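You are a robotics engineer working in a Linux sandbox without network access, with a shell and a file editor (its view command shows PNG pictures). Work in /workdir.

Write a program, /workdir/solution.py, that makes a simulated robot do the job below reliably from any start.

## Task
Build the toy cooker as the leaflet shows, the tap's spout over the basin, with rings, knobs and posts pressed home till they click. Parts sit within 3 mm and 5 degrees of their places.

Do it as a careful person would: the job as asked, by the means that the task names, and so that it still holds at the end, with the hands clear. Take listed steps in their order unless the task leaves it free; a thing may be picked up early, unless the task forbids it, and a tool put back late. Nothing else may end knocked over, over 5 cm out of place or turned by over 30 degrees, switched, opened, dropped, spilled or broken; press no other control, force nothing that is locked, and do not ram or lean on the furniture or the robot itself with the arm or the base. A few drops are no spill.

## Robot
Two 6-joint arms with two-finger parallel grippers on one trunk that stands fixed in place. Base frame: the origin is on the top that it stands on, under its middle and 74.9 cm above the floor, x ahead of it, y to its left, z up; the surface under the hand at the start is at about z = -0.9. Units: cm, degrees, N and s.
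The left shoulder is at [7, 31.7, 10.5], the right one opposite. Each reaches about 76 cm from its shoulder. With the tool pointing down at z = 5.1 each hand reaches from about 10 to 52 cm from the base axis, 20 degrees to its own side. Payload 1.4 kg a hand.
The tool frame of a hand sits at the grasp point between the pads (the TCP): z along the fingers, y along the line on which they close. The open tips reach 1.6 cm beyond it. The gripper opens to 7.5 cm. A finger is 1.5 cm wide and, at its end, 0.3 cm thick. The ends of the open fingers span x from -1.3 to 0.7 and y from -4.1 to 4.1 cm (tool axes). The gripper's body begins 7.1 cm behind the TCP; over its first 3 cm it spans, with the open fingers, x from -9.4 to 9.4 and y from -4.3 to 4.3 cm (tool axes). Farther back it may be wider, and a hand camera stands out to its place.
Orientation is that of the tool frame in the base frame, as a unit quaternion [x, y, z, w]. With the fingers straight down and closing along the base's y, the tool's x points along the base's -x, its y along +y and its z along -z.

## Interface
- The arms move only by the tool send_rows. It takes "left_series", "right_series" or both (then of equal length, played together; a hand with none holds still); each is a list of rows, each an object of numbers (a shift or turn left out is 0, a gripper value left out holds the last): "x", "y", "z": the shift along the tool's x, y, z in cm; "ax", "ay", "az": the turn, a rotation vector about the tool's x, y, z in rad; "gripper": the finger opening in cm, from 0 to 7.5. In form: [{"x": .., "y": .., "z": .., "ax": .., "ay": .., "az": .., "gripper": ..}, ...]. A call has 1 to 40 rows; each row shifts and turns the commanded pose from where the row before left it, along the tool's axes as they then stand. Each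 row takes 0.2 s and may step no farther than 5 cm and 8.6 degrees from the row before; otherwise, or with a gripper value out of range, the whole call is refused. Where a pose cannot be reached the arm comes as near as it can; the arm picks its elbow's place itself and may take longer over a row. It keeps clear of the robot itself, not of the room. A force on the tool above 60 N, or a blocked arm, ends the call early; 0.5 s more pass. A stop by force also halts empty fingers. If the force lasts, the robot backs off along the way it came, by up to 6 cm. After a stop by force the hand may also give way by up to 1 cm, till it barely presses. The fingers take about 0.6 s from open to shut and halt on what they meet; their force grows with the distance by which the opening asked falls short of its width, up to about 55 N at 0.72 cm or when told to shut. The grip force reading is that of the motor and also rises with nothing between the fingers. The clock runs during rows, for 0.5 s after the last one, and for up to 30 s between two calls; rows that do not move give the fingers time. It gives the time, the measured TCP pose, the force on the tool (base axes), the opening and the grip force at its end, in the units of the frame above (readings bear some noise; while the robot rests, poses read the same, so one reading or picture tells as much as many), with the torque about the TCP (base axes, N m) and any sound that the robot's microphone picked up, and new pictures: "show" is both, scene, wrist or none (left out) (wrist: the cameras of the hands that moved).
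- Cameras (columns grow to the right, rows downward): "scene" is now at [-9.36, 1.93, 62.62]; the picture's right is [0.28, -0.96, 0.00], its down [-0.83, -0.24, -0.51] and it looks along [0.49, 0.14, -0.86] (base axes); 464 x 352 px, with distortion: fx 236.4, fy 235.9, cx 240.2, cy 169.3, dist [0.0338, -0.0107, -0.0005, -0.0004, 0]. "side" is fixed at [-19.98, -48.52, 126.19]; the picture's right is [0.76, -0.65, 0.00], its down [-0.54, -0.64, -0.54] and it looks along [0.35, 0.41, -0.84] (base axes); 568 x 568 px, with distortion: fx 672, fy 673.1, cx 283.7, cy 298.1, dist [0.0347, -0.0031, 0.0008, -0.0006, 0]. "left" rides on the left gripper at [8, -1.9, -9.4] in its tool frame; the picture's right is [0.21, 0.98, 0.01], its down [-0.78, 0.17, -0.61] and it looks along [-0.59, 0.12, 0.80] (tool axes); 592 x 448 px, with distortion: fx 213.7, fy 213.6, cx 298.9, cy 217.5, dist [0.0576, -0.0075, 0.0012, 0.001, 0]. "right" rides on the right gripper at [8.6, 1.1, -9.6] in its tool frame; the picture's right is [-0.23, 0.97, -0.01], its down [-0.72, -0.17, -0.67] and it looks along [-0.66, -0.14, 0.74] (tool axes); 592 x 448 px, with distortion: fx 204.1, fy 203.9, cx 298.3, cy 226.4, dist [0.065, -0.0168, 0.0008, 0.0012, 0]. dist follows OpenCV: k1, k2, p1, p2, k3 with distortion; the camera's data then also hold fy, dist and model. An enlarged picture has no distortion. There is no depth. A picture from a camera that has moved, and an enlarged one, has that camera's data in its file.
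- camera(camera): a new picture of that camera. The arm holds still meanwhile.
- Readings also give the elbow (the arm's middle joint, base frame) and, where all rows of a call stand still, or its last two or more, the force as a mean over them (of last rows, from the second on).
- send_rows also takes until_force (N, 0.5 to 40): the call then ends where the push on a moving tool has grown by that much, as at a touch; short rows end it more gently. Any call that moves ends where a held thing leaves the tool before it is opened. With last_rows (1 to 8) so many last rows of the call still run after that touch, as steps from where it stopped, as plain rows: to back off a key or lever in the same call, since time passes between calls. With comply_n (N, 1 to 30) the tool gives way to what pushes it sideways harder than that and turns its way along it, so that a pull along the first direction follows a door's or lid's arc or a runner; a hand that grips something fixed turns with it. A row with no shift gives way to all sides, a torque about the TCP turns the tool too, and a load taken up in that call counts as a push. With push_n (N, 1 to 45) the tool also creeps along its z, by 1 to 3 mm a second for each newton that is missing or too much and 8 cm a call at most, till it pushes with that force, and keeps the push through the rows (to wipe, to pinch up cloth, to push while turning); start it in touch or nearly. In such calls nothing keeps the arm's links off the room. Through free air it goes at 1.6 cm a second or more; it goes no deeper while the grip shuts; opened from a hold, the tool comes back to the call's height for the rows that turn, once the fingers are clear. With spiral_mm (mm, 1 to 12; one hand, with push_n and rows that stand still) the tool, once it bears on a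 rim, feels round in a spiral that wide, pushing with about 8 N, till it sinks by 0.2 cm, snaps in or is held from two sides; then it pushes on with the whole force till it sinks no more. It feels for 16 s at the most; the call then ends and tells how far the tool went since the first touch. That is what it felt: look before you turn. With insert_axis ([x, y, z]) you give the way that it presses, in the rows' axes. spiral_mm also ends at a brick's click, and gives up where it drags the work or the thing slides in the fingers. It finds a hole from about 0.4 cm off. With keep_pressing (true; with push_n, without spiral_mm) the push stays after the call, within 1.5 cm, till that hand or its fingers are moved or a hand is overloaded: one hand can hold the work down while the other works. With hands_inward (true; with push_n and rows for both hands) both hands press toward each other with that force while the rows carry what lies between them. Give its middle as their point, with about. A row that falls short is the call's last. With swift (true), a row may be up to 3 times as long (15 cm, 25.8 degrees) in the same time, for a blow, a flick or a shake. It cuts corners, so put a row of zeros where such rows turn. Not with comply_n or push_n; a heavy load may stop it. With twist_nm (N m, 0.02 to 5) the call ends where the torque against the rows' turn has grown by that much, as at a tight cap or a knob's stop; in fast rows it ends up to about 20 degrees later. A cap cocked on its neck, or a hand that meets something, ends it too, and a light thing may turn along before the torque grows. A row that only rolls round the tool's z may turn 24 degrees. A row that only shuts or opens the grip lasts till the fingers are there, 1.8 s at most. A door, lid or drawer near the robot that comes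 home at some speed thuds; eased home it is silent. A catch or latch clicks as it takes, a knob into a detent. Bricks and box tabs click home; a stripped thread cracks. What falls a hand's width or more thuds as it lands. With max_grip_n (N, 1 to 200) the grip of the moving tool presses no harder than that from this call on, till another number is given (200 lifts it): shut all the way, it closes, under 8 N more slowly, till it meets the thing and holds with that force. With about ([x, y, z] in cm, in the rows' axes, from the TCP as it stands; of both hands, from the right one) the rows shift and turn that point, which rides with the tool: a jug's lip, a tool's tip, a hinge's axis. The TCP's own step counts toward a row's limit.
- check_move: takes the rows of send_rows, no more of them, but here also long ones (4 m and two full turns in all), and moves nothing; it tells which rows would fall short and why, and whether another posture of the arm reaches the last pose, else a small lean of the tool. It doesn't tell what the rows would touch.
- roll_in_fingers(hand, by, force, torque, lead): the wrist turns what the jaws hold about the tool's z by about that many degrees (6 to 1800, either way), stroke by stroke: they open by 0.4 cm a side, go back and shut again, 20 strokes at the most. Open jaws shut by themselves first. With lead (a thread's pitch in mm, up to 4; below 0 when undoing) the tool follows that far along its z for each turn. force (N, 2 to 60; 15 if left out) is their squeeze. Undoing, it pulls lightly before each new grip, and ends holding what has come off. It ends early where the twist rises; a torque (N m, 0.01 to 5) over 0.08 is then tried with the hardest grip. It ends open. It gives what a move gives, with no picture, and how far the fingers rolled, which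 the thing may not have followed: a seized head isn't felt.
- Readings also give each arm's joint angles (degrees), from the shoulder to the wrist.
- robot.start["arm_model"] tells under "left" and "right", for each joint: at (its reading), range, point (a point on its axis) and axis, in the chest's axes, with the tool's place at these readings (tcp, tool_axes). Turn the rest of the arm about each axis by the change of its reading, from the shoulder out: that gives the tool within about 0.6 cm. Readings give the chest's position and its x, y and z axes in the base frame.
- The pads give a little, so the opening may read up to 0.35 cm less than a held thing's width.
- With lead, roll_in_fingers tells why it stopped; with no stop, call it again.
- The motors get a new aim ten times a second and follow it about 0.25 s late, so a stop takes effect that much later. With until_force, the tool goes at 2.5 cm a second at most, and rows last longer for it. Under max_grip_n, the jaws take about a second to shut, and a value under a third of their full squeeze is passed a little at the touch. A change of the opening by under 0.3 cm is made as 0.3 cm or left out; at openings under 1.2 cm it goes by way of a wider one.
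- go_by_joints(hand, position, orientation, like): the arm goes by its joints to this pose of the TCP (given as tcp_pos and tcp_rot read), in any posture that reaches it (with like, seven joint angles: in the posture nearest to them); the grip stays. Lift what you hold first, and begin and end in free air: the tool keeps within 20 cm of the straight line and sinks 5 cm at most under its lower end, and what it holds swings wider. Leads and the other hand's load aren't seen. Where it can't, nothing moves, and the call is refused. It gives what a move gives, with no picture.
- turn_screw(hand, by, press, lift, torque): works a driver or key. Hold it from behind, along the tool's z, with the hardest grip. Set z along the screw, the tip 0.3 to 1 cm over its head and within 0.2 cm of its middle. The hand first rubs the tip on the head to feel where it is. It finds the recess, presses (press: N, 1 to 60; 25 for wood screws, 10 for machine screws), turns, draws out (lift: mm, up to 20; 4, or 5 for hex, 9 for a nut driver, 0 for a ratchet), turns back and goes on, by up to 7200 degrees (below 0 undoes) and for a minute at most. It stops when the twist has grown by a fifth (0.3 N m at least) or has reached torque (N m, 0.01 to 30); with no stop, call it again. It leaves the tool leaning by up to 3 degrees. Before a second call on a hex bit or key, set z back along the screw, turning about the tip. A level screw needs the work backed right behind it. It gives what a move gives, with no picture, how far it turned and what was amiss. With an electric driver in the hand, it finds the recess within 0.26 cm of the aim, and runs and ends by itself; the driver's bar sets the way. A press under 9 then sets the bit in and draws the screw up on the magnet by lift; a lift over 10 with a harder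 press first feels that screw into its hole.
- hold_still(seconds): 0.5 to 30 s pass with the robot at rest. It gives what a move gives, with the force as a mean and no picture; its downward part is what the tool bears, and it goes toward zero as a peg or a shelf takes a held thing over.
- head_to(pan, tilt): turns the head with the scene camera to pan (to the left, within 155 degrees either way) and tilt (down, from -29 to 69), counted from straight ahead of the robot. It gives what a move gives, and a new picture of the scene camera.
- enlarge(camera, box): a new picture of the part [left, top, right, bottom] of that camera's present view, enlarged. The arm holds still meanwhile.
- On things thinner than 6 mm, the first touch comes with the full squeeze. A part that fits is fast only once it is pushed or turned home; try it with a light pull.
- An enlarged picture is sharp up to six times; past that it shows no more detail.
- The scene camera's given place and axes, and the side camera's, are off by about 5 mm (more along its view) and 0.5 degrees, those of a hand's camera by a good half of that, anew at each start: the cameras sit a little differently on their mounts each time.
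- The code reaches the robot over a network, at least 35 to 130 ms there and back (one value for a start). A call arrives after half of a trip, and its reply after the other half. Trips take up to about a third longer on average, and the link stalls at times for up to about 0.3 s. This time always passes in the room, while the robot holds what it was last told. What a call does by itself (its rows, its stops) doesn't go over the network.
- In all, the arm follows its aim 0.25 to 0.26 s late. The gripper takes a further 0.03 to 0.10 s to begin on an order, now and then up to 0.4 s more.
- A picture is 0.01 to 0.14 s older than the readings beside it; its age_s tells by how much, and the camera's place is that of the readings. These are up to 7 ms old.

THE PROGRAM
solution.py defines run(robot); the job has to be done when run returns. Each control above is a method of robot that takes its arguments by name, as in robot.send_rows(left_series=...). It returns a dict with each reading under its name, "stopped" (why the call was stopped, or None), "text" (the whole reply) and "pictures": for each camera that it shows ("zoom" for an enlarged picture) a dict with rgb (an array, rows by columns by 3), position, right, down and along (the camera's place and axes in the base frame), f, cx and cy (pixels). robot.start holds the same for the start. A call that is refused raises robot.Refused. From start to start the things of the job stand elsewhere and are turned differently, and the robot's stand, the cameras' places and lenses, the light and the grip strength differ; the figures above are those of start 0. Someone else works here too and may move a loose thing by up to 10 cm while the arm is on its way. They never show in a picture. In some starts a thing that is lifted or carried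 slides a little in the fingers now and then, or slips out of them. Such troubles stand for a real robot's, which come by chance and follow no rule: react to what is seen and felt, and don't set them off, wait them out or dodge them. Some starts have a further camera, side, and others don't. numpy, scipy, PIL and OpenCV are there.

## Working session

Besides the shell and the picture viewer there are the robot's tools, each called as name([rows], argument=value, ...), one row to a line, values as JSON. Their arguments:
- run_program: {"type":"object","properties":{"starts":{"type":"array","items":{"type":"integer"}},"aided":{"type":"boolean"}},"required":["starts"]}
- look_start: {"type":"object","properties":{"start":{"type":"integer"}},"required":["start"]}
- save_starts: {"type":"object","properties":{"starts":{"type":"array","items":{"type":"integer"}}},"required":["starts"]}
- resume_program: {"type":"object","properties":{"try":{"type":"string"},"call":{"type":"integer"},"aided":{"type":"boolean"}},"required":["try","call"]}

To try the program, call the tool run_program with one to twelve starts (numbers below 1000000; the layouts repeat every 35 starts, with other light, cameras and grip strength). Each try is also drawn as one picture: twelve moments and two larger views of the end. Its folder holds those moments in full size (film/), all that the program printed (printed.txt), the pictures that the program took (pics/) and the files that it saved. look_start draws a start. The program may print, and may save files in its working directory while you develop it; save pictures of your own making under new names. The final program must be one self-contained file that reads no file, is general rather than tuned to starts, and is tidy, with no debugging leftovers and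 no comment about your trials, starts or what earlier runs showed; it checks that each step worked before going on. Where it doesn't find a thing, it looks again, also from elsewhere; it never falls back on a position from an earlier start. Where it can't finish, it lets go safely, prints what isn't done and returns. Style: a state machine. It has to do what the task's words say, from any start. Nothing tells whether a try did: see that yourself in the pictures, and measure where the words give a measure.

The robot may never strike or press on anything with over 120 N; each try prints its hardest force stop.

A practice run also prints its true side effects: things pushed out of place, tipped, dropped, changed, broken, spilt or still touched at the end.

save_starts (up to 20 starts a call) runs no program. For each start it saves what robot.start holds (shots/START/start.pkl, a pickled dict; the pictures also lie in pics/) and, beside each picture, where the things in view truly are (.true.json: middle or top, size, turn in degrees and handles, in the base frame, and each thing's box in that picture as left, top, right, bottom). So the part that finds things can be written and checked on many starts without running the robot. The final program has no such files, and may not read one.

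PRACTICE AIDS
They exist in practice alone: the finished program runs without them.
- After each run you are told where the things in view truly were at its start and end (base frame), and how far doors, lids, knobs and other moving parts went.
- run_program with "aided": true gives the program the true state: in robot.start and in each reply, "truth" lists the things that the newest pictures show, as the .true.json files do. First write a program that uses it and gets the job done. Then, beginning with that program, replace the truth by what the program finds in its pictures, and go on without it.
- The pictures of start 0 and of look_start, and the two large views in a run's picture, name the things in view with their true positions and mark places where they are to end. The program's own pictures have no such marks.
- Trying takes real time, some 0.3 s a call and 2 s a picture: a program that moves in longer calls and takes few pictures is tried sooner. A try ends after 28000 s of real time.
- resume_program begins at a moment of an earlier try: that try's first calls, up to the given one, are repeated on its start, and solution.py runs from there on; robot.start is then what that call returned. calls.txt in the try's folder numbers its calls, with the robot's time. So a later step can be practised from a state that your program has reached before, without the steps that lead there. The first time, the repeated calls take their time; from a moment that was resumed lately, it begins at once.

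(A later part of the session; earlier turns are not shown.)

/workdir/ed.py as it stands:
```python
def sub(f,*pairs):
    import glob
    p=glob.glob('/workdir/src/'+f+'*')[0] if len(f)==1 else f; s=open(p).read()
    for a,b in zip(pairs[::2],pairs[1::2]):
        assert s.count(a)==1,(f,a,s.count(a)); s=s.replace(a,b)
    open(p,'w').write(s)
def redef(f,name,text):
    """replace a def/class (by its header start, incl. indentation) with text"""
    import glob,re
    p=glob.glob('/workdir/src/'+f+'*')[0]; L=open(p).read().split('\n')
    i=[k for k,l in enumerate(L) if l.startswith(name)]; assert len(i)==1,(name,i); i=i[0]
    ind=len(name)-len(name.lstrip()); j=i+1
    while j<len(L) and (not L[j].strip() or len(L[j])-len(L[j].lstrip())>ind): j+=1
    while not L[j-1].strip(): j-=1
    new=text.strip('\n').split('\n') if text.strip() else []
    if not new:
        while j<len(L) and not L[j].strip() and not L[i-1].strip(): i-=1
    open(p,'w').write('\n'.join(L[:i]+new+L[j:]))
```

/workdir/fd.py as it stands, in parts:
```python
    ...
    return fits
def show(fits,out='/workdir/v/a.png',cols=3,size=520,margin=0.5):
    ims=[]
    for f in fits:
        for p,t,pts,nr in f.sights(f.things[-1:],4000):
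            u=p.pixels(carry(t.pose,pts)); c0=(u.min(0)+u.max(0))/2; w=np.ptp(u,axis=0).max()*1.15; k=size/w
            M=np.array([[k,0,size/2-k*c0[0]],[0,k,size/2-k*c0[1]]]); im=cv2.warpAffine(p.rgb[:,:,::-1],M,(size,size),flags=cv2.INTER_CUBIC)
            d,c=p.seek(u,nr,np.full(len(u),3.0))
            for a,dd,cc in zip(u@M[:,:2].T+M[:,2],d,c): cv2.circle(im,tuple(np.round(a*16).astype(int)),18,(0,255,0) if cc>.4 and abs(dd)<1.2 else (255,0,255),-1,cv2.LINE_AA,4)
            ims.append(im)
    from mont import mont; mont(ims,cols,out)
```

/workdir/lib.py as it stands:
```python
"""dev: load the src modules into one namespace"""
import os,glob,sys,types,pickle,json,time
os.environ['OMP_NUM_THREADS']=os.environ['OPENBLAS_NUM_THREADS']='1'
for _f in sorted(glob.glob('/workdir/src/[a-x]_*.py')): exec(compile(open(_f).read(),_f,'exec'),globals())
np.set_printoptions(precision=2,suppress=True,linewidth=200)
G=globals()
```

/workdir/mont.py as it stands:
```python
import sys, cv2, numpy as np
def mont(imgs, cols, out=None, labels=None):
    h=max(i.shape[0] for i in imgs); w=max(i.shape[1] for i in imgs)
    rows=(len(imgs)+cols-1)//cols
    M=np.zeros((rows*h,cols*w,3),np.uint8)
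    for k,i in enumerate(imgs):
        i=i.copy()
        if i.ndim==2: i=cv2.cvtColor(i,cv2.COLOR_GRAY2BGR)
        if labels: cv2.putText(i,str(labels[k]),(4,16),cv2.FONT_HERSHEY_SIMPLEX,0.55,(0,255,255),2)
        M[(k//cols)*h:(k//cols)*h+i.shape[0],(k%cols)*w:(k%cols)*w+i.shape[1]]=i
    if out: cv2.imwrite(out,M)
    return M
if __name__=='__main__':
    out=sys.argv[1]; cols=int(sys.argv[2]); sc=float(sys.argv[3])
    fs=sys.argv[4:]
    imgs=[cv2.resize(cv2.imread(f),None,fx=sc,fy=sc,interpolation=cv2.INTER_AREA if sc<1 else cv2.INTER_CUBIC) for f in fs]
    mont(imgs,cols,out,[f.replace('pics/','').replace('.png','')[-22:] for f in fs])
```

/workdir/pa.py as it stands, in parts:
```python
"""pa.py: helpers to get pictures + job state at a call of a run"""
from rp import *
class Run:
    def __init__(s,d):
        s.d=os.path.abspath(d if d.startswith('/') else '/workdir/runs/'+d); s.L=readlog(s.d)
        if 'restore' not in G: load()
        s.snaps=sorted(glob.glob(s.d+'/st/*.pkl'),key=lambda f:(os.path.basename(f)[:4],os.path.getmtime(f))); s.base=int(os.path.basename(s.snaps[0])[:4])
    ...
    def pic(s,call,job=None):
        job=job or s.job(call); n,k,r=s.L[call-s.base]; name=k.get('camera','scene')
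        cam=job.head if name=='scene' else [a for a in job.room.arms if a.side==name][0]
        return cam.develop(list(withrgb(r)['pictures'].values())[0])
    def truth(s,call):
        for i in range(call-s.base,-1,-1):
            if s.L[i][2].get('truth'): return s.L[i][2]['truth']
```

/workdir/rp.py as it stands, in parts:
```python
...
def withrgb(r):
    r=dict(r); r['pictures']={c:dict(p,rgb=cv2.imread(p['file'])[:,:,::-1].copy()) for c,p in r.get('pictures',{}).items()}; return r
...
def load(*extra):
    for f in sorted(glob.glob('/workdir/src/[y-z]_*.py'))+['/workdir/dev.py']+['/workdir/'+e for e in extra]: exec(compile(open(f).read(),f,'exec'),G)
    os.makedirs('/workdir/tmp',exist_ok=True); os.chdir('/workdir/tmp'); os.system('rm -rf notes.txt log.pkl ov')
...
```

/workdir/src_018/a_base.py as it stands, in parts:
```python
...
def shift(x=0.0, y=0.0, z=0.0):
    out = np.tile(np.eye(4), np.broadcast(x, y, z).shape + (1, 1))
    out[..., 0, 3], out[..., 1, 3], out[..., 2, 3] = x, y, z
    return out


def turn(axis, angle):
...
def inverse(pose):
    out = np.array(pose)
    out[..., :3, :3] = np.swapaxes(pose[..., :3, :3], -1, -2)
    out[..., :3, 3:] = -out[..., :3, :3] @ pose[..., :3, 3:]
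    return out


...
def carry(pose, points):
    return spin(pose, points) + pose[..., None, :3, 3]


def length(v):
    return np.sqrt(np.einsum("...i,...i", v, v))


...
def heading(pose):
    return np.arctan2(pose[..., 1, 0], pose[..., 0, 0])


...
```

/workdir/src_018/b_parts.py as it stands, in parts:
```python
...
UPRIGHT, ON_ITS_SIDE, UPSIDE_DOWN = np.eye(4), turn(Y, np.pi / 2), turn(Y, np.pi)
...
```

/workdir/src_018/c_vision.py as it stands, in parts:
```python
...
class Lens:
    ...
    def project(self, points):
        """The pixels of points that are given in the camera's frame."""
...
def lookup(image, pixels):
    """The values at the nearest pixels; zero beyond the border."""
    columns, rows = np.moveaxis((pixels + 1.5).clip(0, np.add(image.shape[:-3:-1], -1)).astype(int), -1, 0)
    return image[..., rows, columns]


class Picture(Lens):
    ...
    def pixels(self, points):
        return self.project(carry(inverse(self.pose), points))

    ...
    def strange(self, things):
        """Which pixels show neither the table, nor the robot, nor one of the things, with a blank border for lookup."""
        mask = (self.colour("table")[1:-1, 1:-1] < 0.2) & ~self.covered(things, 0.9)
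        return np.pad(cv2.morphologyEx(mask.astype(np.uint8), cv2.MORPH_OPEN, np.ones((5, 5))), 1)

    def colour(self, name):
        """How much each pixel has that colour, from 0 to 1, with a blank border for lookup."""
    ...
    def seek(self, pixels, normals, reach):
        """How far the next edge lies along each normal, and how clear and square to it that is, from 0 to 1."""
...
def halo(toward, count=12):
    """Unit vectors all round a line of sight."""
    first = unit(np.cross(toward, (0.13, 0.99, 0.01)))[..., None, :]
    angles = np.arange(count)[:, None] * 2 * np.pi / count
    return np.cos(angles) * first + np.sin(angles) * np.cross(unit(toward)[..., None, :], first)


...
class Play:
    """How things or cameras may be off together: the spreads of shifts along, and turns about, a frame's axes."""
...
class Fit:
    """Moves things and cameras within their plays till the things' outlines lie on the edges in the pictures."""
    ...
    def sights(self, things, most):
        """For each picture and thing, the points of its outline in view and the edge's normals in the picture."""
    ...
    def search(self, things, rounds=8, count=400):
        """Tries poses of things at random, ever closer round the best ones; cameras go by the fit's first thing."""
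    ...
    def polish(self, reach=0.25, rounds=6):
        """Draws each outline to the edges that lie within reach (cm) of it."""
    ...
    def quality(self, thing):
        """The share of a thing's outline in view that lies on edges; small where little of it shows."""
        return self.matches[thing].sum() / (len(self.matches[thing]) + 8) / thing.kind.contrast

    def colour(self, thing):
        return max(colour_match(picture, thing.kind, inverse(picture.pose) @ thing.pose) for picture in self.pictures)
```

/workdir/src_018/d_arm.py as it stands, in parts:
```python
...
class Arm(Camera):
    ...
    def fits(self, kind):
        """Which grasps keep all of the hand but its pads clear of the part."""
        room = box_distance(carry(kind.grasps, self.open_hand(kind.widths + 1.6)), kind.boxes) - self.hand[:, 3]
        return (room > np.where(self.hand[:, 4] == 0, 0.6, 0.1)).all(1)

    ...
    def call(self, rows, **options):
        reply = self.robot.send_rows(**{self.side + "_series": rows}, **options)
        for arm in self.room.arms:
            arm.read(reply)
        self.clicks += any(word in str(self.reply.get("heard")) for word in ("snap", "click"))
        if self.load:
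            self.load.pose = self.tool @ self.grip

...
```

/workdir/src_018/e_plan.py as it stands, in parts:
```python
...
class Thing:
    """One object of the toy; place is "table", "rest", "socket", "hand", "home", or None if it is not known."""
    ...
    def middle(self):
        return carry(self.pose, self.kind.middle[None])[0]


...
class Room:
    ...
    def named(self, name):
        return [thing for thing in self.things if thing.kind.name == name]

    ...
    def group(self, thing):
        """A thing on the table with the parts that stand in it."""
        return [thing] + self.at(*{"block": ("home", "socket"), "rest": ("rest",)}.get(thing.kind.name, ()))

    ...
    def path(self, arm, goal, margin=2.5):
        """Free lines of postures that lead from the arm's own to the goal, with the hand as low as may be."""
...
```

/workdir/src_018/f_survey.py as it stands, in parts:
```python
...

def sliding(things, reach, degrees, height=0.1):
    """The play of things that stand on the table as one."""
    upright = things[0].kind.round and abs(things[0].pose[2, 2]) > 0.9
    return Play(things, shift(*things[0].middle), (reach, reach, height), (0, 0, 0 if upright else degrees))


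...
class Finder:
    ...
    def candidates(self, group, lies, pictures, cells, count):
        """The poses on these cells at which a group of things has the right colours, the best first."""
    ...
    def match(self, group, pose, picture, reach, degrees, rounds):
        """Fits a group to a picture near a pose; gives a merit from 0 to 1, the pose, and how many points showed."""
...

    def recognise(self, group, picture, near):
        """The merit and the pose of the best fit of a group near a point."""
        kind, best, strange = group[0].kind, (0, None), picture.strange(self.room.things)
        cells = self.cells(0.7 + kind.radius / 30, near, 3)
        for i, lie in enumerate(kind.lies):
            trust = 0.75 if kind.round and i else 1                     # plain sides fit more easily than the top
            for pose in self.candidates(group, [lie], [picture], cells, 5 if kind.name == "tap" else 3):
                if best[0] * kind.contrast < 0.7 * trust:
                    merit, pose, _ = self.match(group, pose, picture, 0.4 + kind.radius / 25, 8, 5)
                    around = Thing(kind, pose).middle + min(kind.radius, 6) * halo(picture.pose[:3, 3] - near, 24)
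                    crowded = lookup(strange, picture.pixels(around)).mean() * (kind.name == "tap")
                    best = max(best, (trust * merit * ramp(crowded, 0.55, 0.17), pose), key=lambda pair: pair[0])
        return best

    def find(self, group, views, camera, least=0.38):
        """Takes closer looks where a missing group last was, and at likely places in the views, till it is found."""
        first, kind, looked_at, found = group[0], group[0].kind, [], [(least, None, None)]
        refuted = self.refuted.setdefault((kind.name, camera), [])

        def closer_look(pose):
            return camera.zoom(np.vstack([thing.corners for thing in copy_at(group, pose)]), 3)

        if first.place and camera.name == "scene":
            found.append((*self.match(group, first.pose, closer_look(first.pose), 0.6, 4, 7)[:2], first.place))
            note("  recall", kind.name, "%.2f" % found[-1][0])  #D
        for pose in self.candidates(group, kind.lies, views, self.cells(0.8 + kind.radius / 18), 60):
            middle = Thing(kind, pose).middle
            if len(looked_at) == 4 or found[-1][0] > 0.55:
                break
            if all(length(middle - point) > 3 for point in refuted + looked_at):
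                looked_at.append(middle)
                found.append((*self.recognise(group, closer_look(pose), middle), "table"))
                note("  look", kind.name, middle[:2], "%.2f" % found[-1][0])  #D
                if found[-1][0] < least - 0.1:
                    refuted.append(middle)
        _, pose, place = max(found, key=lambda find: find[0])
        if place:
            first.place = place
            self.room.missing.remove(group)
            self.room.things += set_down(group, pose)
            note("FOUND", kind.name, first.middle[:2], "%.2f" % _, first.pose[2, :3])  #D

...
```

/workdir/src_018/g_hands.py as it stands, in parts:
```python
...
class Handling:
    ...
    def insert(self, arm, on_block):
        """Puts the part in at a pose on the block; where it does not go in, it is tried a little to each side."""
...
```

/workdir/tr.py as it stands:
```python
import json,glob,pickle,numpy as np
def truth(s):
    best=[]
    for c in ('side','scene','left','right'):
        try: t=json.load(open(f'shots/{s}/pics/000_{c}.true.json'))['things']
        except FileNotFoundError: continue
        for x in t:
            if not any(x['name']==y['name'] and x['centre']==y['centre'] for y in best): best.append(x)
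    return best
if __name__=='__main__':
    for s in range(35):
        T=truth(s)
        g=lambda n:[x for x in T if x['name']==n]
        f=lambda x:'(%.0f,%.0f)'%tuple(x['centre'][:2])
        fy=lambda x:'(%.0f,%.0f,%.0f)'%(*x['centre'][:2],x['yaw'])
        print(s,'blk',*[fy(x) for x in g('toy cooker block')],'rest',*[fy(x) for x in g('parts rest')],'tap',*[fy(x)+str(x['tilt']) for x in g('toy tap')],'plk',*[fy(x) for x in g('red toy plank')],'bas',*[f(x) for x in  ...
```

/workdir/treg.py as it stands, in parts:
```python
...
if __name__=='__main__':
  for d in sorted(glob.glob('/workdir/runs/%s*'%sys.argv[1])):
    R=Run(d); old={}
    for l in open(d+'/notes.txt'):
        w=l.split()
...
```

```bash
cd /workdir && cat rp.py | head -30; cat > mc <<'E'
#!/usr/bin/env python3
"""mc cols width run:call[,call..] ...: montage of the pictures of calls"""
import sys,cv2; sys.path.insert(0,'/workdir')
from pa import *
from mont import mont
c,w=int(sys.argv[1]),int(sys.argv[2]); I=[];N=[]
for a in sys.argv[3:]:
    d,cs=a.split(':'); R=Run(d if 'start' in d else d.replace('_','_start'))
    for k in map(int,cs.split(',')):
        i=list(withrgb(R.L[k-R.base][2])['pictures'].values())[0]['rgb'][:,:,::-1]; f=min(w/i.shape[1],.76*w/i.shape[0])
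        I.append(cv2.resize(i,None,fx=f,fy=f,interpolation=cv2.INTER_AREA if f<1 else cv2.INTER_CUBIC)); N.append('%s:%d'%(d,k))
mont(I,c,'/workdir/v/a.png',N)
E
chmod +x mc; ./mc 3 560 018_46:75,100 018_49:66,114 018_50:67,124
```

```text
"""dev: replay a run's log through the current code. rp.py rundir [extra files]"""
from lib import *
def readlog(d):
    L=[]
    with open(d+'/log.pkl','rb') as f:
        while True:
            try: L.append(pickle.load(f))
            except EOFError: break
    by={}
    for f in sorted(glob.glob(d+'/pics/*.png'),key=lambda f:int(os.path.basename(f).split('_')[0])): by.setdefault(f.split('_')[-1][:-4],[]).append(f)
    for n,k,r in L:
        for c,p in r.get('pictures',{}).items():
            if by.get(c): p['file']=by[c].pop(0)
    return L
def withrgb(r):
    r=dict(r); r['pictures']={c:dict(p,rgb=cv2.imread(p['file'])[:,:,::-1].copy()) for c,p in r.get('pictures',{}).items()}; return r
class End(BaseException): pass
class Replay:
    class Refused(Exception): pass
    def __init__(s,d,upto=10**9): s.L=readlog(os.path.abspath(d))[:upto+1]; s.i=0; s.start=withrgb(s.L[0][2])
    def __getattr__(s,n):
        def f(**k):
            s.i+=1
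            if s.i>=len(s.L) or s.L[s.i][0]!=n: raise End('%d %s vs %s'%(s.i,n,s.L[s.i][0] if s.i<len(s.L) else None))
            return withrgb(s.L[s.i][2])
        return f
def load(*extra):
    for f in sorted(glob.glob('/workdir/src/[y-z]_*.py'))+['/workdir/dev.py']+['/workdir/'+e for e in extra]: exec(compile(open(f).read(),f,'exec'),G)
    os.makedirs('/workdir/tmp',exist_ok=True); os.chdir('/workdir/tmp'); os.system('rm -rf notes.txt log.pkl ov')
if __name__=='__main__':
```

View /workdir/v/a.png

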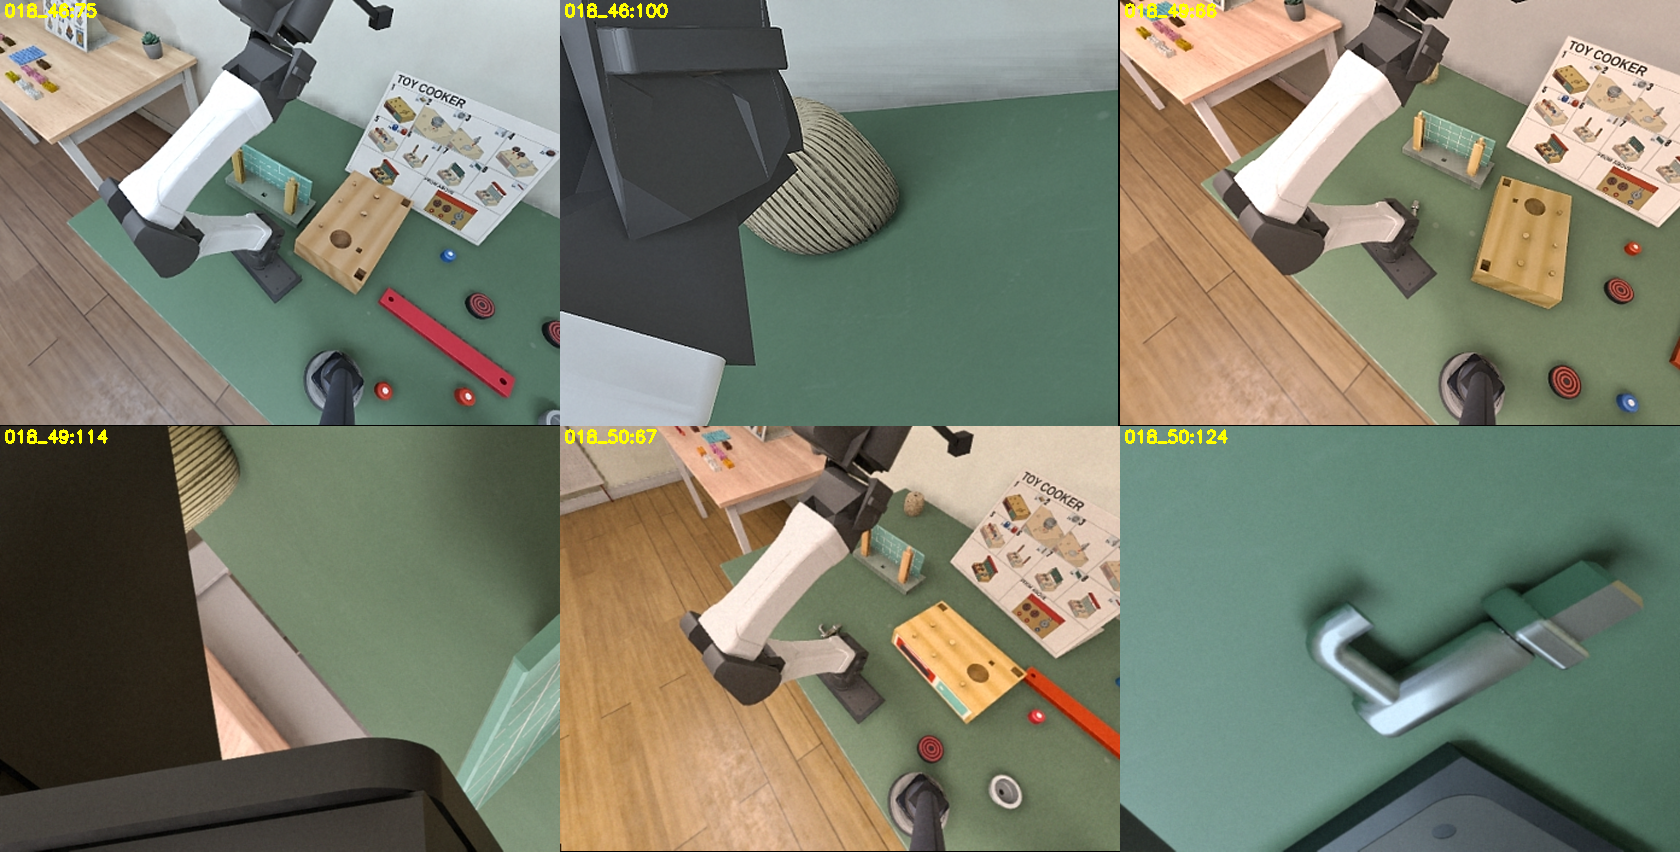

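```bash
cd /workdir && ./nt 018_start50 277 380 | cut -c1-200 | grep -v "look\|==" | head -40; ./mc 3 520 018_50:339,357,361,379,280,298
```

```text
[277 87] review basin 0.72 0.00
[277 90] CHOSE tap 14.0 left 100 table tilt 93
[280 90] locate tap q 0.40 c 0.77 [0.02 -0.02 -0.07 0. -0. -0.01] ['0.40']
[280 90] locate tap q 0.40 c 0.77 [0.02 -0.02 -0.07 -0. -0. -0.01] ['0.40']
[280 90] TROUBLE the tap is not where it was
[291 90] confirm ring 0.78
[292 91] confirm red knob 0.60
[293 91] confirm red knob 0.62
[294 91] confirm blue knob 0.62
[298 91] recall tap 0.64
[298 93] FOUND tap [12.81 42.03] 0.64 [1. -0. -0.05]
[299 93] review basin 0.71 0.72
[299 96] CHOSE tap 15.6 left 109 table tilt 73
[302 96] locate tap q 0.52 c 0.74 [0.12 -0.05 0.09 0. -0. -0.27] ['0.52']
[306 96] locate tap q 0.51 c 0.66 [0.03 -0.03 0.05 0. 0. -0.15] ['0.51']
[309 96] at grasp [-0.01 -0.03 0.07 0.19 -0.01 0.18]
[310 96] width 1.74 1.37 [0.01 -0.06 0.07 0.2 0.22 -0.09]
[325 96] confirm plank 0.06
[326 97] confirm ring 0.79
[327 97] confirm red knob 0.60
[328 97] confirm red knob 0.64
[329 97] confirm blue knob 0.63
[330 97] confirm tap 0.45
[334 97] recall plank 0.01
[335 98] FOUND plank [21. 56.92] 0.67 [0. 0. 1.]
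[336 98] review basin 0.72 0.72
[336 101] CHOSE tap 8.8 left 98 socket tilt 45
[339 101] locate tap q 0.50 c 0.67 [0.03 -0.09 0.09 -0. 0. -0.49] ['0.50']
[339 101] locate tap q 0.32 c 0.77 [0.77 1.77 -0.03 0. 0. -32.7 ] ['0.32']
[339 101] TROUBLE the tap is not where it was
[350 102] confirm ring 0.76
[351 102] confirm ring 0.79
[352 102] confirm red knob 0.62
[353 102] confirm red knob 0.63
[354 102] confirm blue knob 0.63
[357 102] recall tap 0.55
[357 104] FOUND tap [19.8 0.06] 0.55 [1. 0. -0.05]
[358 104] review basin 0.72 0.72
[358 107] CHOSE tap 10.9 left 98 socket tilt 45
[361 107] locate tap q 0.48 c 0.63 [-0. 0.14 0.07 -0. -0. 0.01] ['0.48']
```

View /workdir/v/a.png

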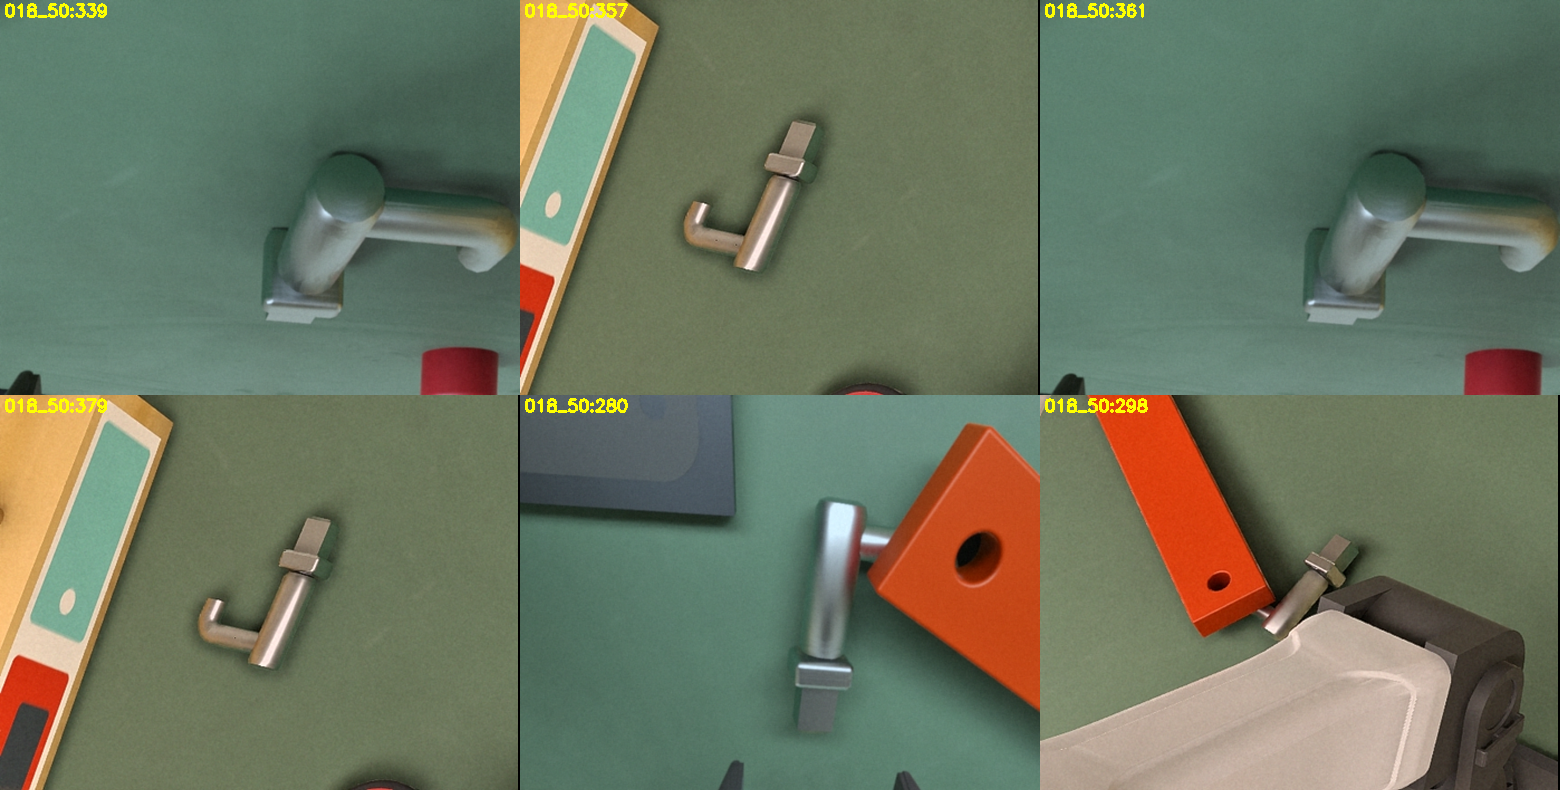

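```bash
cd /workdir && ./py <<'E'
from fd import *
R=Run('018_start50'); fits=[]
for c in (357,379):
    job=R.job(c+1); t=job.room.named('tap')
    job=R.job(c+3 if c==379 else 359); t=job.room.named('tap')[0]
    print(t.kind.scale,[x for x in R.truth(c) if 'tap' in x['name']])
    print(job.finder.match([t],t.pose,R.pic(c),0.1,1,0)[0]); fits.append(job.finder.fit)
job=R.job(359); t=job.room.named('tap')[0]
print(job.finder.match([t],t.pose,R.pic(361),0.3,3,6)[0]); fits.append(job.finder.fit)
show(fits)
E
```

```text
1.0052216450566556 [{'name': 'toy tap', 'centre': [22.1, 1.4, 0.2], 'size': [1.8, 4.7, 6.4], 'yaw': -62.0, 'tilt': 93, 'foot_top_z': [-0.8, 1.3]}]
0.5452272074211545
1.0052216450566556 [{'name': 'toy tap', 'centre': [22.1, 1.4, 0.2], 'size': [1.8, 4.7, 6.4], 'yaw': -62.0, 'tilt': 93, 'foot_top_z': [-0.8, 1.3]}]
0.604715498689941
0.538168966050515
```

View /workdir/v/a.png

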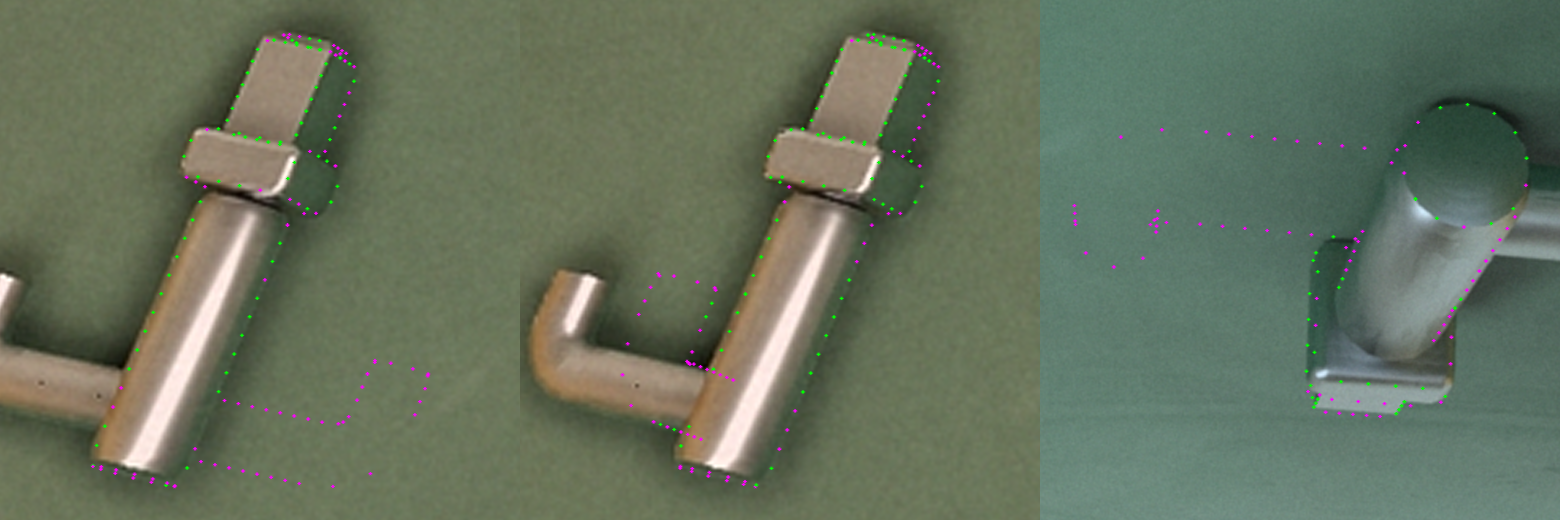

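```bash
cd /workdir && ./py <<'E'
from lib import *
from tr import truth
B=np.array([[6,30],[6,-30]])
tw=[];pa=[]
for s in range(35):
    for t in truth(s):
        d=length(B-t['centre'][:2]).min()
        if 'twine' in t['name']: tw.append(round(d))
        elif 'toy' in t['name'] and 'block' not in t['name']: pa.append((round(d,1),t['name'][4:9],s))
print(sorted(tw)); print(sorted(pa)[-12:]); print(sorted(pa)[:24])
print(sorted((d,s) for d,n,s in pa if n=='tap'))
E
cat > ttap.py <<'E'
"""collect all closer looks for the tap"""
from fd import *
import re
def looks(name='tap',pat='01[2-9]*'):
    for d in sorted(glob.glob('/workdir/runs/'+pat)):
        if not os.path.exists(d+'/notes.txt') or not glob.glob(d+'/st/*'): continue
        R=None
        for l in open(d+'/notes.txt'):
            m=re.match(r'\[(\d+) \d+\] +look '+name+r' \[ *(\S+) +(\S+) *\] (\S+)',l)
            if m:
                R=R or Run(d); c=int(m[1]); near=np.array([float(m[2]),float(m[3]),0.3])
                tr=[t for i in list(range(c-R.base,-1,-1))+list(range(c-R.base,len(R.L))) for t in R.L[i][2].get('truth') or [] if name in t['name']][:1]
                yield R,c,near,float(m[4]),tr[0] if tr else None
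if __name__=='__main__':
    for R,c,near,q,t in looks():
        pos=t and length(near[:2]-t['centre'][:2])<5
        if pos or q>.25: print(os.path.basename(R.d)[1:].replace('start',''),c,'+' if pos else '-',q,end='; ')
E
python3 ttap.py
```

```text
[45, 59, 59, 60, 62, 62, 63, 65, 65, 66, 66, 72]
[(np.float64(51.2), 'sink ', 17), (np.float64(51.7), 'toy k', 31), (np.float64(51.9), 'hob r', 31), (np.float64(51.9), 'toy p', 28), (np.float64(52.6), 'toy p', 26), (np.float64(52.9), 'tap', 16), (np.float64(54.0), 'tap', 1), (np.float64(54.0), 'toy k', 24), (np.float64(54.4), ' toy ', 15), (np.float64(55.1), 'tap', 34), (np.float64(55.2), 'hob r', 17), (np.float64(57.3), 'hob r', 19)]
[(np.float64(9.3), ' toy ', 10), (np.float64(10.3), ' toy ', 0), (np.float64(10.5), 'tap', 14), (np.float64(10.8), 'hob r', 22), (np.float64(10.8), 'toy k', 9), (np.float64(10.8), 'toy k', 14), (np.float64(10.9), 'tap', 2), (np.float64(11.7), 'toy k', 1), (np.float64(12.1), 'hob r', 29), (np.float64(12.1), 'tap', 12), (np.float64(12.3), 'hob r', 6), (np.float64(12.5), 'toy k', 26), (np.float64(13.4), 'sink ', 21), (np.float64(13.4), 'toy k', 12), (np.float64(13.9), 'sink ', 13), (np.float64(14.1), 'toy k', 18), (np.float64(14.1), 'toy k', 31), (np.float64(14.2), 'hob r', 23), (np.float64(14.2), 'sink ', 5), (np.float64(14.5), 'toy k', 6), (np.float64(15.0), 'hob r', 1), (np.float64(15.2), 'hob r', 25), (np.float64(15.8), 'toy k', 32), (np.float64(16.1), 'hob r', 7)]
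[(np.float64(10.5), 14), (np.float64(10.9), 2), (np.float64(12.1), 12), (np.float64(16.3), 15), (np.float64(17.7), 29), (np.float64(18.3), 0), (np.float64(18.5), 24), (np.float64(19.0), 28), (np.float64(19.4), 26), (np.float64(21.7), 10), (np.float64(23.0), 7), (np.float64(24.0), 13), (np.float64(25.6), 3), (np.float64(27.9), 32), (np.float64(28.5), 23), (np.float64(33.8), 33), (np.float64(35.5), 9), (np.float64(35.7), 8), (np.float64(36.3), 6), (np.float64(37.0), 21), (np.float64(37.2), 31), (np.float64(37.5), 11), (np.float64(37.9), 22), (np.float64(39.2), 20), (np.float64(39.5), 5), (np.float64(39.6), 25), (np.float64(39.8), 19), (np.float64(43.3), 17), (np.float64(44.7), 27), (np.float64(46.1), 4), (np.float64(46.8), 18), (np.float64(47.8), 30), (np.float64(52.9), 16), (np.float64(54.0), 1), (np.float64(55.1), 34)]
15_12 86 + 0.47; 15_12 87 + 0.49; 15_12 88 + 0.5; 15_27 84 + 0.46; 15_27 85 + 0.45; 15_27 86 + 0.43; 15_27 87 + 0.43; 15_4 84 + 0.48; 15_4 85 + 0.51; 15_4 86 + 0.48; 15_4 87 + 0.46; 15_5 81 + 0.44; 15_5 82 + 0.41; 15_5 616 + 0.44; 15_5 617 + 0.45; 15_5 618 + 0.45; 15_5 619 + 0.44; 16_35 80 + 0.33; 16_35 86 - 0.32; 16_35 106 - 0.28; 16_35 107 - 0.35; 16_35 108 - 0.29; 16_35 124 - 0.33; 16_35 125 - 0.49; 16_35 170 + 0.34; 16_35 171 - 0.28; 16_35 192 - 0.26; 16_35 201 - 0.32; 16_35 202 - 0.38; 16_35 221 + 0.44; 16_35 222 + 0.41; 16_36 84 + 0.41; 16_36 85 + 0.35; 16_37 86 - 0.31; 16_37 88 - 0.26; 16_37 89 - 0.32; 16_37 90 - 0.26; 16_37 100 + 0.48; 16_37 102 + 0.44; 16_41 91 + 0.46; 16_41 94 + 0.44; 16_41 95 - 0.44; 16_42 81 + 0.49; 16_42 86 + 0.23; 16_43 98 + 0.43; 16_61 172 + 0.48; 16_61 175 + 0.44; 16_65 89 + 0.34; 16_65 90 + 0.35; 16_65 91 - 0.36; 16_65 92 - 0.27; 16_65 102 - 0.39; 16_65 103 - 0.4; 16_65 136 + 0.32; 16_65 138 + 0.39; 16_65 139 - 0.26; 16_65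 256 + 0.36; 16_65 257 + 0.36; 16_65 258 - 0.34; 16_65 262 + 0.48; 16_65 263 + 0.41; 16_65 285 + 0.32; 16_65 286 + 0.33; 16_65 287 - 0.29; 16_65 325 + 0.65; 16_65 350 + 0.33; 16_65 352 + 0.36; 16_65 353 - 0.29; 16_65 363 + 0.44; 16_65 365 - 0.29; 16_65 384 + 0.34; 16_65 385 + 0.36; 16_65 386 - 0.32; 16_65 402 + 0.23; 16_65 408 + 0.35; 16_65 409 + 0.47; 16_65 434 + 0.36; 16_65 437 + 0.36; 16_65 441 + 0.37; 16_65 443 + 0.39; 16_65 444 + 0.38; 16_65 465 + 0.37; 16_65 467 + 0.35; 16_65 469 - 0.33; 16_65 480 - 0.28; 16_65 481 - 0.39; 16_65 482 - 0.35; 18_38 81 + 0.53; 18_38 82 + 0.56; 18_39 81 + 0.74; 18_40 82 + 0.64; 18_44 93 + 0.77; 18_45 81 + 0.75; 18_46 100 - 0.66; 18_48 79 + 0.62; 18_49 106 - 0.38; 18_49 108 - 0.26; 18_49 114 - 0.56; 18_50 94 - 0.26; 18_50 97 - 0.35; 18_50 107 - 0.26; 18_50 120 - 0.33; 18_50 124 + 0.71; 18_50 163 - 0.29; 18_50 208 - 0.35; 18_50 210 + 0.46; 18_50 211 - 0.26; 18_50 275 + 0.63; 18_50 379 + 0.61; 18_51 94 + 0.63; 18_51 210 + 0.58; 
```

```bash
cd /workdir && ./py <<'E'
from ed import *
redef('f','    def recognise','''
    def recognise(self, group, picture, near):
        """The merit and the pose of the best fit of a group near a point."""
        kind, fits = group[0].kind, [(0, None)]
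        cells = self.cells(0.7 + kind.radius / 30, near, 3)
        for i, lie in enumerate(kind.lies):
            trust = 0.75 if kind.round and i else 1                     # plain sides fit more easily than the top
            for pose in self.candidates(group, [lie], [picture], cells, 5 if kind.name == "tap" else 3):
                if best_of(fits)[0] * kind.contrast < 0.7 * trust:
                    merit, pose, _ = self.match(group, pose, picture, 0.4 + kind.radius / 25, 8, 5)
                    fits.append((trust * merit, pose))
        merit, best = best_of(fits)
        for lie in kind.lies * (kind.name == "tap" and bool(merit > 0.2)):      # the same column, with the spout elsewhere
            pose = turn(Z, heading(best @ ON_ITS_SIDE) - heading(lie @ ON_ITS_SIDE)) @ lie
            fits.append(self.match(group, shift(*(best - pose)[:2, 3], self.room.table) @ pose, picture, 0.25, 3, 4)[:2])
        return best_of(fits)
''')
sub('f','def sliding(','''def best_of(tuples):
    return max(tuples, key=lambda values: values[0])


def sliding(''','max(found, key=lambda find: find[0])','best_of(found)')
E
cat > ttap2.py <<'E'
from ttap import *
out=[]
data=[x for x in looks() if (x[4] and length(x[2][:2]-x[4]['centre'][:2])<5) or x[3]>.25]
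data=[x for i,x in enumerate(data) if not ('016_start65' in x[0].d and i%3)]
for R,c,near,q,t in data[int(sys.argv[1])::2]:
    job=R.job(c); room=job.room
    nxt=[int(os.path.basename(x)[:4]) for x in R.snaps if int(os.path.basename(x)[:4])>=c]
    pic=R.pic(c,job)
    if nxt: room.things=[x for x in R.job(nxt[0]).room.things if x.kind.name!='tap']
    th=Thing(job.kinds['tap'],np.eye(4)); m,pose=job.finder.recognise([th],pic,near)
    if pose is None: continue
    out.append((R.d,c,near,q,t,m,pose,nxt[0] if nxt else c))
pickle.dump(out,open('/workdir/tmp/tap%s.pkl'%sys.argv[1],'wb'))
E
(python3 ttap2.py 0 & python3 ttap2.py 1; wait) 2>&1 | tail
```

```text
(no output)
```

```bash
cd /workdir && cat > ttap3.py <<'E'
from ttap import *
D=sorted(sum((pickle.load(open('/workdir/tmp/tap%d.pkl'%i,'rb')) for i in (0,1)),[]),key=lambda x:x[:2]); RR={}; rows=[]
for d,c,near,q,t,m,pose,nx in D:
    if m<.3: 
        if t and length(near[:2]-t['centre'][:2])<4: print('missed',d[-11:],c,'%.2f'%m)
        continue
    R=RR.setdefault(d,None) or Run(d); RR[d]=R; job=R.job(c); pic=R.pic(c,job); job.room.things=[x for x in R.job(nx).room.things if x.kind.name!='tap']
    th=Thing(job.kinds['tap'],pose); fit=Fit([pic],[th],[sliding([th],.1,1)],job.room.things).polish()
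    (_,_,pts,nr),=fit.sights([th],400); there=carry(inverse(pic.pose)@th.pose,pts); u=pic.project(there); pc=pic.focal[0]/there[:,2]
    noise=np.hypot(.6,.025*pc)
    def met(off):
        o,cl=pic.seek(u+nr*(off*pc)[:,None],nr,np.clip(.25*.7**5*pc,2,14)); return cl*np.exp(-(o/noise)**2/2)
    null=np.mean([met(o).mean() for o in (-.6,-.45,-.3,.3,.45,.6)])/.7
    sp=pts[:,1]<-.9
    st=pic.strange(job.room.things+[th]); ring=th.middle+np.linspace(.3,1.2,6)[:,None,None]*th.kind.radius*halo(pic.pose[:3,3]-near,24)
    un=lookup(st,pic.pixels(ring.reshape(-1,3))).mean()
    err=length(th.middle[:2]-t['centre'][:2]) if t else 99
    rows.append((err>4,'%s:%d %s m%.2f q%.2f null%.2f n%d sp%.2f/%d un%.2f col%.2f err%.1f %s'%(d[-10:].replace('start',''),c,R.L[c][1]['camera'][0],m,fit.quality(th),null,len(pts),met(0)[sp].sum()/max(sp.sum(),1)/.7,sp.sum(),un,fit.colour(th),err,'' if abs(pose[2,0])>.9 else 'LIE')))
for r in sorted(rows): print(r[1])
E
python3 ttap3.py
```

```text
015_4:84 s m0.66 q0.67 null0.18 n141 sp0.43/31 un0.00 col0.93 err0.4 
015_4:85 s m0.71 q0.71 null0.17 n141 sp0.48/31 un0.00 col0.92 err0.3 
015_4:86 s m0.69 q0.68 null0.18 n141 sp0.18/31 un0.00 col0.90 err0.4 
015_4:87 s m0.66 q0.66 null0.17 n141 sp0.38/31 un0.00 col0.90 err0.4 
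015_5:616 s m0.65 q0.65 null0.18 n140 sp0.57/31 un0.03 col0.93 err1.9 LIE
015_5:617 s m0.65 q0.65 null0.19 n140 sp0.51/31 un0.03 col0.91 err1.9 LIE
015_5:618 s m0.66 q0.66 null0.18 n140 sp0.61/31 un0.03 col0.94 err1.9 LIE
015_5:619 s m0.66 q0.66 null0.17 n140 sp0.56/31 un0.03 col0.92 err2.0 LIE
015_5:81 s m0.62 q0.62 null0.25 n162 sp0.57/34 un0.00 col0.98 err1.1 
015_5:82 s m0.59 q0.59 null0.24 n162 sp0.55/34 un0.00 col0.98 err1.1 
15_12:86 s m0.67 q0.67 null0.20 n170 sp0.41/33 un0.00 col0.95 err1.2 
15_12:87 s m0.71 q0.71 null0.19 n170 sp0.47/33 un0.00 col0.95 err1.2 
15_12:88 s m0.72 q0.72 null0.19 n170 sp0.44/33 un0.00 col0.95 err1.2 
15_27:84 s m0.66 q0.65 null0.16 n164 sp0.40/34 un0.00 col0.91 err1.1 
15_27:85 s m0.65 q0.64 null0.17 n164 sp0.47/34 un0.00 col0.91 err1.1 
15_27:86 s m0.63 q0.61 null0.16 n164 sp0.40/34 un0.00 col0.91 err1.1 
15_27:87 s m0.62 q0.62 null0.15 n164 sp0.38/34 un0.00 col0.91 err1.1 
16_35:170 s m0.50 q0.48 null0.18 n140 sp0.31/31 un0.00 col0.99 err0.1 
16_35:221 r m0.62 q0.62 null0.11 n141 sp0.61/31 un0.00 col0.93 err0.1 
16_35:222 r m0.59 q0.61 null0.12 n141 sp0.16/31 un0.00 col0.92 err0.2 
16_35:80 s m0.48 q0.49 null0.18 n139 sp0.25/30 un0.00 col0.93 err0.1 
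16_36:84 s m0.59 q0.60 null0.20 n138 sp0.40/45 un0.00 col0.97 err0.6 
16_36:85 s m0.50 q0.50 null0.20 n138 sp0.26/45 un0.00 col0.96 err0.6 
16_37:100 l m0.68 q0.67 null0.13 n162 sp0.19/34 un0.00 col0.58 err0.5 
16_37:102 l m0.71 q0.70 null0.07 n146 sp0.01/20 un0.00 col0.65 err0.9 LIE
16_41:91 s m0.66 q0.65 null0.20 n141 sp0.08/33 un0.00 col0.74 err1.3 
16_42:81 s m0.70 q0.71 null0.24 n132 sp0.78/32 un0.00 col0.98 err0.8 
16_42:86 s m0.60 q0.60 null0.24 n131 sp0.46/31 un0.00 col0.98 err0.7 
16_43:98 s m0.62 q0.62 null0.17 n145 sp0.48/29 un0.00 col0.77 err0.2 LIE
16_61:172 s m0.68 q0.68 null0.20 n162 sp0.27/34 un0.00 col0.94 err0.8 
16_61:175 s m0.63 q0.62 null0.21 n163 sp0.19/34 un0.00 col0.96 err0.8 
16_65:138 s m0.80 q0.79 null0.13 n135 sp0.88/45 un0.00 col0.83 err0.9 LIE
16_65:257 s m0.72 q0.73 null0.14 n136 sp0.95/45 un0.00 col0.75 err0.8 LIE
16_65:263 l m0.76 q0.76 null0.07 n113 sp0.74/44 un0.01 col0.80 err0.8 LIE
16_65:352 s m0.70 q0.70 null0.16 n136 sp0.89/45 un0.00 col0.61 err0.8 LIE
16_65:386 s m0.71 q0.70 null0.13 n136 sp0.92/45 un0.00 col0.76 err0.8 LIE
16_65:409 l m0.79 q0.79 null0.10 n160 sp0.55/48 un0.00 col0.76 err1.1 LIE
16_65:441 l m0.70 q0.70 null0.11 n125 sp0.88/29 un0.00 col0.84 err1.0 LIE
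16_65:465 s m0.72 q0.72 null0.14 n136 sp1.04/45 un0.00 col0.72 err0.8 LIE
16_65:90 s m0.72 q0.71 null0.13 n136 sp0.89/45 un0.00 col0.62 err0.8 LIE
18_38:81 s m0.52 q0.52 null0.25 n135 sp0.46/31 un0.00 col1.00 err1.1 
18_38:82 s m0.56 q0.57 null0.24 n135 sp0.57/31 un0.00 col1.00 err1.1 
18_39:81 s m0.74 q0.74 null0.18 n141 sp0.52/31 un0.00 col0.89 err0.1 
18_40:82 s m0.64 q0.64 null0.25 n162 sp0.60/34 un0.00 col0.90 err1.1 
18_44:93 s m0.77 q0.77 null0.16 n159 sp0.32/33 un0.00 col0.89 err0.4 
18_45:81 s m0.74 q0.74 null0.21 n131 sp1.02/32 un0.00 col0.99 err0.3 
18_48:79 s m0.62 q0.62 null0.19 n138 sp0.49/30 un0.00 col0.98 err1.0 
18_50:124 l m0.71 q0.71 null0.09 n168 sp0.57/32 un0.00 col0.75 err0.1 
18_50:210 s m0.55 q0.55 null0.05 n22 sp0.00/0 un0.02 col0.44 err2.7 
18_50:275 s m0.63 q0.75 null0.14 n78 sp0.00/0 un0.00 col0.34 err2.8 
18_50:379 s m0.61 q0.60 null0.15 n152 sp0.14/32 un0.00 col0.83 err1.2 LIE
18_51:210 s m0.58 q0.58 null0.18 n141 sp0.51/31 un0.00 col0.89 err0.5 
18_51:94 s m0.64 q0.64 null0.19 n141 sp0.49/29 un0.00 col0.87 err0.7 
16_35:106 l m0.65 q0.64 null0.41 n92 sp1.21/17 un0.04 col0.59 err59.6 LIE
16_35:107 l m0.53 q0.52 null0.28 n79 sp0.00/7 un0.00 col0.62 err59.6 
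16_35:108 l m0.62 q0.59 null0.44 n76 sp1.13/11 un0.00 col0.77 err57.7 LIE
16_35:124 l m0.72 q0.72 null0.49 n174 sp0.85/34 un0.36 col0.42 err58.4 LIE
16_35:125 l m0.69 q0.69 null0.36 n71 sp1.10/27 un0.39 col0.59 err58.6 LIE
16_35:171 s m0.39 q0.39 null0.12 n126 sp0.24/30 un0.00 col0.57 err41.9 
16_35:192 l m0.39 q0.68 null0.47 n108 sp1.11/31 un0.35 col0.24 err57.1 LIE
16_35:201 l m0.73 q0.69 null0.42 n109 sp0.68/31 un0.24 col0.72 err58.2 LIE
16_35:202 l m0.78 q0.76 null0.44 n134 sp0.00/0 un0.15 col0.74 err59.4 LIE
16_35:86 l m0.46 q0.47 null0.04 n115 sp0.00/28 un0.25 col0.83 err54.3 LIE
16_37:86 s m0.45 q0.45 null0.11 n126 sp0.42/31 un0.00 col0.65 err62.2 LIE
16_37:88 s m0.37 q0.37 null0.01 n59 sp0.04/4 un0.00 col0.40 err43.8 
16_37:89 s m0.45 q0.45 null0.11 n129 sp0.47/31 un0.00 col0.46 err34.8 
16_37:90 s m0.37 q0.36 null0.16 n141 sp0.30/32 un0.00 col0.68 err38.3 
16_41:94 s m0.63 q0.63 null0.13 n138 sp0.04/32 un0.00 col0.71 err4.0 
16_41:95 s m0.63 q0.63 null0.12 n137 sp0.05/31 un0.00 col0.71 err4.0 
16_65:102 l m0.63 q0.62 null0.42 n86 sp0.60/20 un0.06 col0.54 err36.6 LIE
16_65:287 s m0.44 q0.44 null0.22 n117 sp0.25/39 un0.32 col0.79 err106.7 LIE
16_65:365 l m0.41 q0.40 null0.07 n152 sp0.20/39 un0.17 col0.77 err30.0 LIE
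16_65:480 l m0.40 q0.40 null0.05 n76 sp0.49/20 un0.06 col0.45 err36.3 
18_46:100 s m0.85 q0.85 null0.52 n103 sp1.15/26 un0.08 col0.64 err27.6 LIE
18_49:106 l m0.36 q0.36 null0.05 n132 sp0.57/32 un0.15 col0.53 err15.1 LIE
18_49:114 r m0.64 q0.66 null0.13 n23 sp0.00/0 un0.00 col0.52 err58.0 LIE
18_50:107 l m0.68 q0.68 null0.38 n113 sp0.61/31 un0.20 col0.62 err62.7 LIE
18_50:120 l m0.88 q0.88 null0.44 n113 sp1.04/31 un0.42 col0.54 err65.7 LIE
18_50:163 s m0.35 q0.35 null0.02 n65 sp0.01/13 un0.00 col0.43 err36.4 LIE
18_50:208 s m0.41 q0.41 null0.03 n55 sp0.01/12 un0.00 col0.47 err37.7 LIE
18_50:211 s m0.54 q0.62 null0.33 n58 sp0.74/25 un0.24 col0.34 err67.4 LIE
18_50:97 l m0.53 q0.52 null0.29 n111 sp0.12/31 un0.13 col0.69 err60.3 LIE
```

```bash
cd /workdir && ./py <<'E'
from ttap import *
D=sum((pickle.load(open('/workdir/tmp/tap%d.pkl'%i,'rb')) for i in (0,1)),[]); fits=[]
for d,c,near,q,t,m,pose,nx in sorted(D,key=lambda x:x[:2]):
    if (d[-10:].replace('start',''),c) in (('18_50',124),('18_50',379),('16_41',91),('16_35',221),('18_39',81),('16_61',172),('16_37',100),('18_44',93)):
        R=Run(d); job=R.job(c); pic=R.pic(c,job); k=job.kinds['tap']
        if c==379:
            lie=k.lies[0]; P=turn(Z,heading(pose@ON_ITS_SIDE)-heading(lie@ON_ITS_SIDE))@lie; pose=shift(*(pose-P)[:2,3],job.room.table)@P
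        th=Thing(k,pose); fit=Fit([pic],[th],[sliding([th],.1,1,.03),Play([th],pose,0,(0,3,6))]).search([th],8).polish()
        print(d[-2:],c,'%.2f -> %.2f'%(m,fit.quality(th)),th.pose[2,:3]); fits.append(fit)
show(fits,cols=4,size=400)
E
```

```text
35 221 0.62 -> 0.67 [-1.   -0.05 -0.03]
37 100 0.68 -> 0.67 [-1.    0.04 -0.06]
41 91 0.66 -> 0.70 [-1.   -0.06 -0.06]
61 172 0.68 -> 0.72 [-1.    0.02 -0.08]
39 81 0.74 -> 0.76 [-1.    0.02 -0.05]
44 93 0.77 -> 0.82 [-1.    0.03 -0.07]
50 124 0.71 -> 0.71 [-1.   -0.02 -0.03]
50 379 0.61 -> 0.71 [-1.    0.03 -0.09]
```

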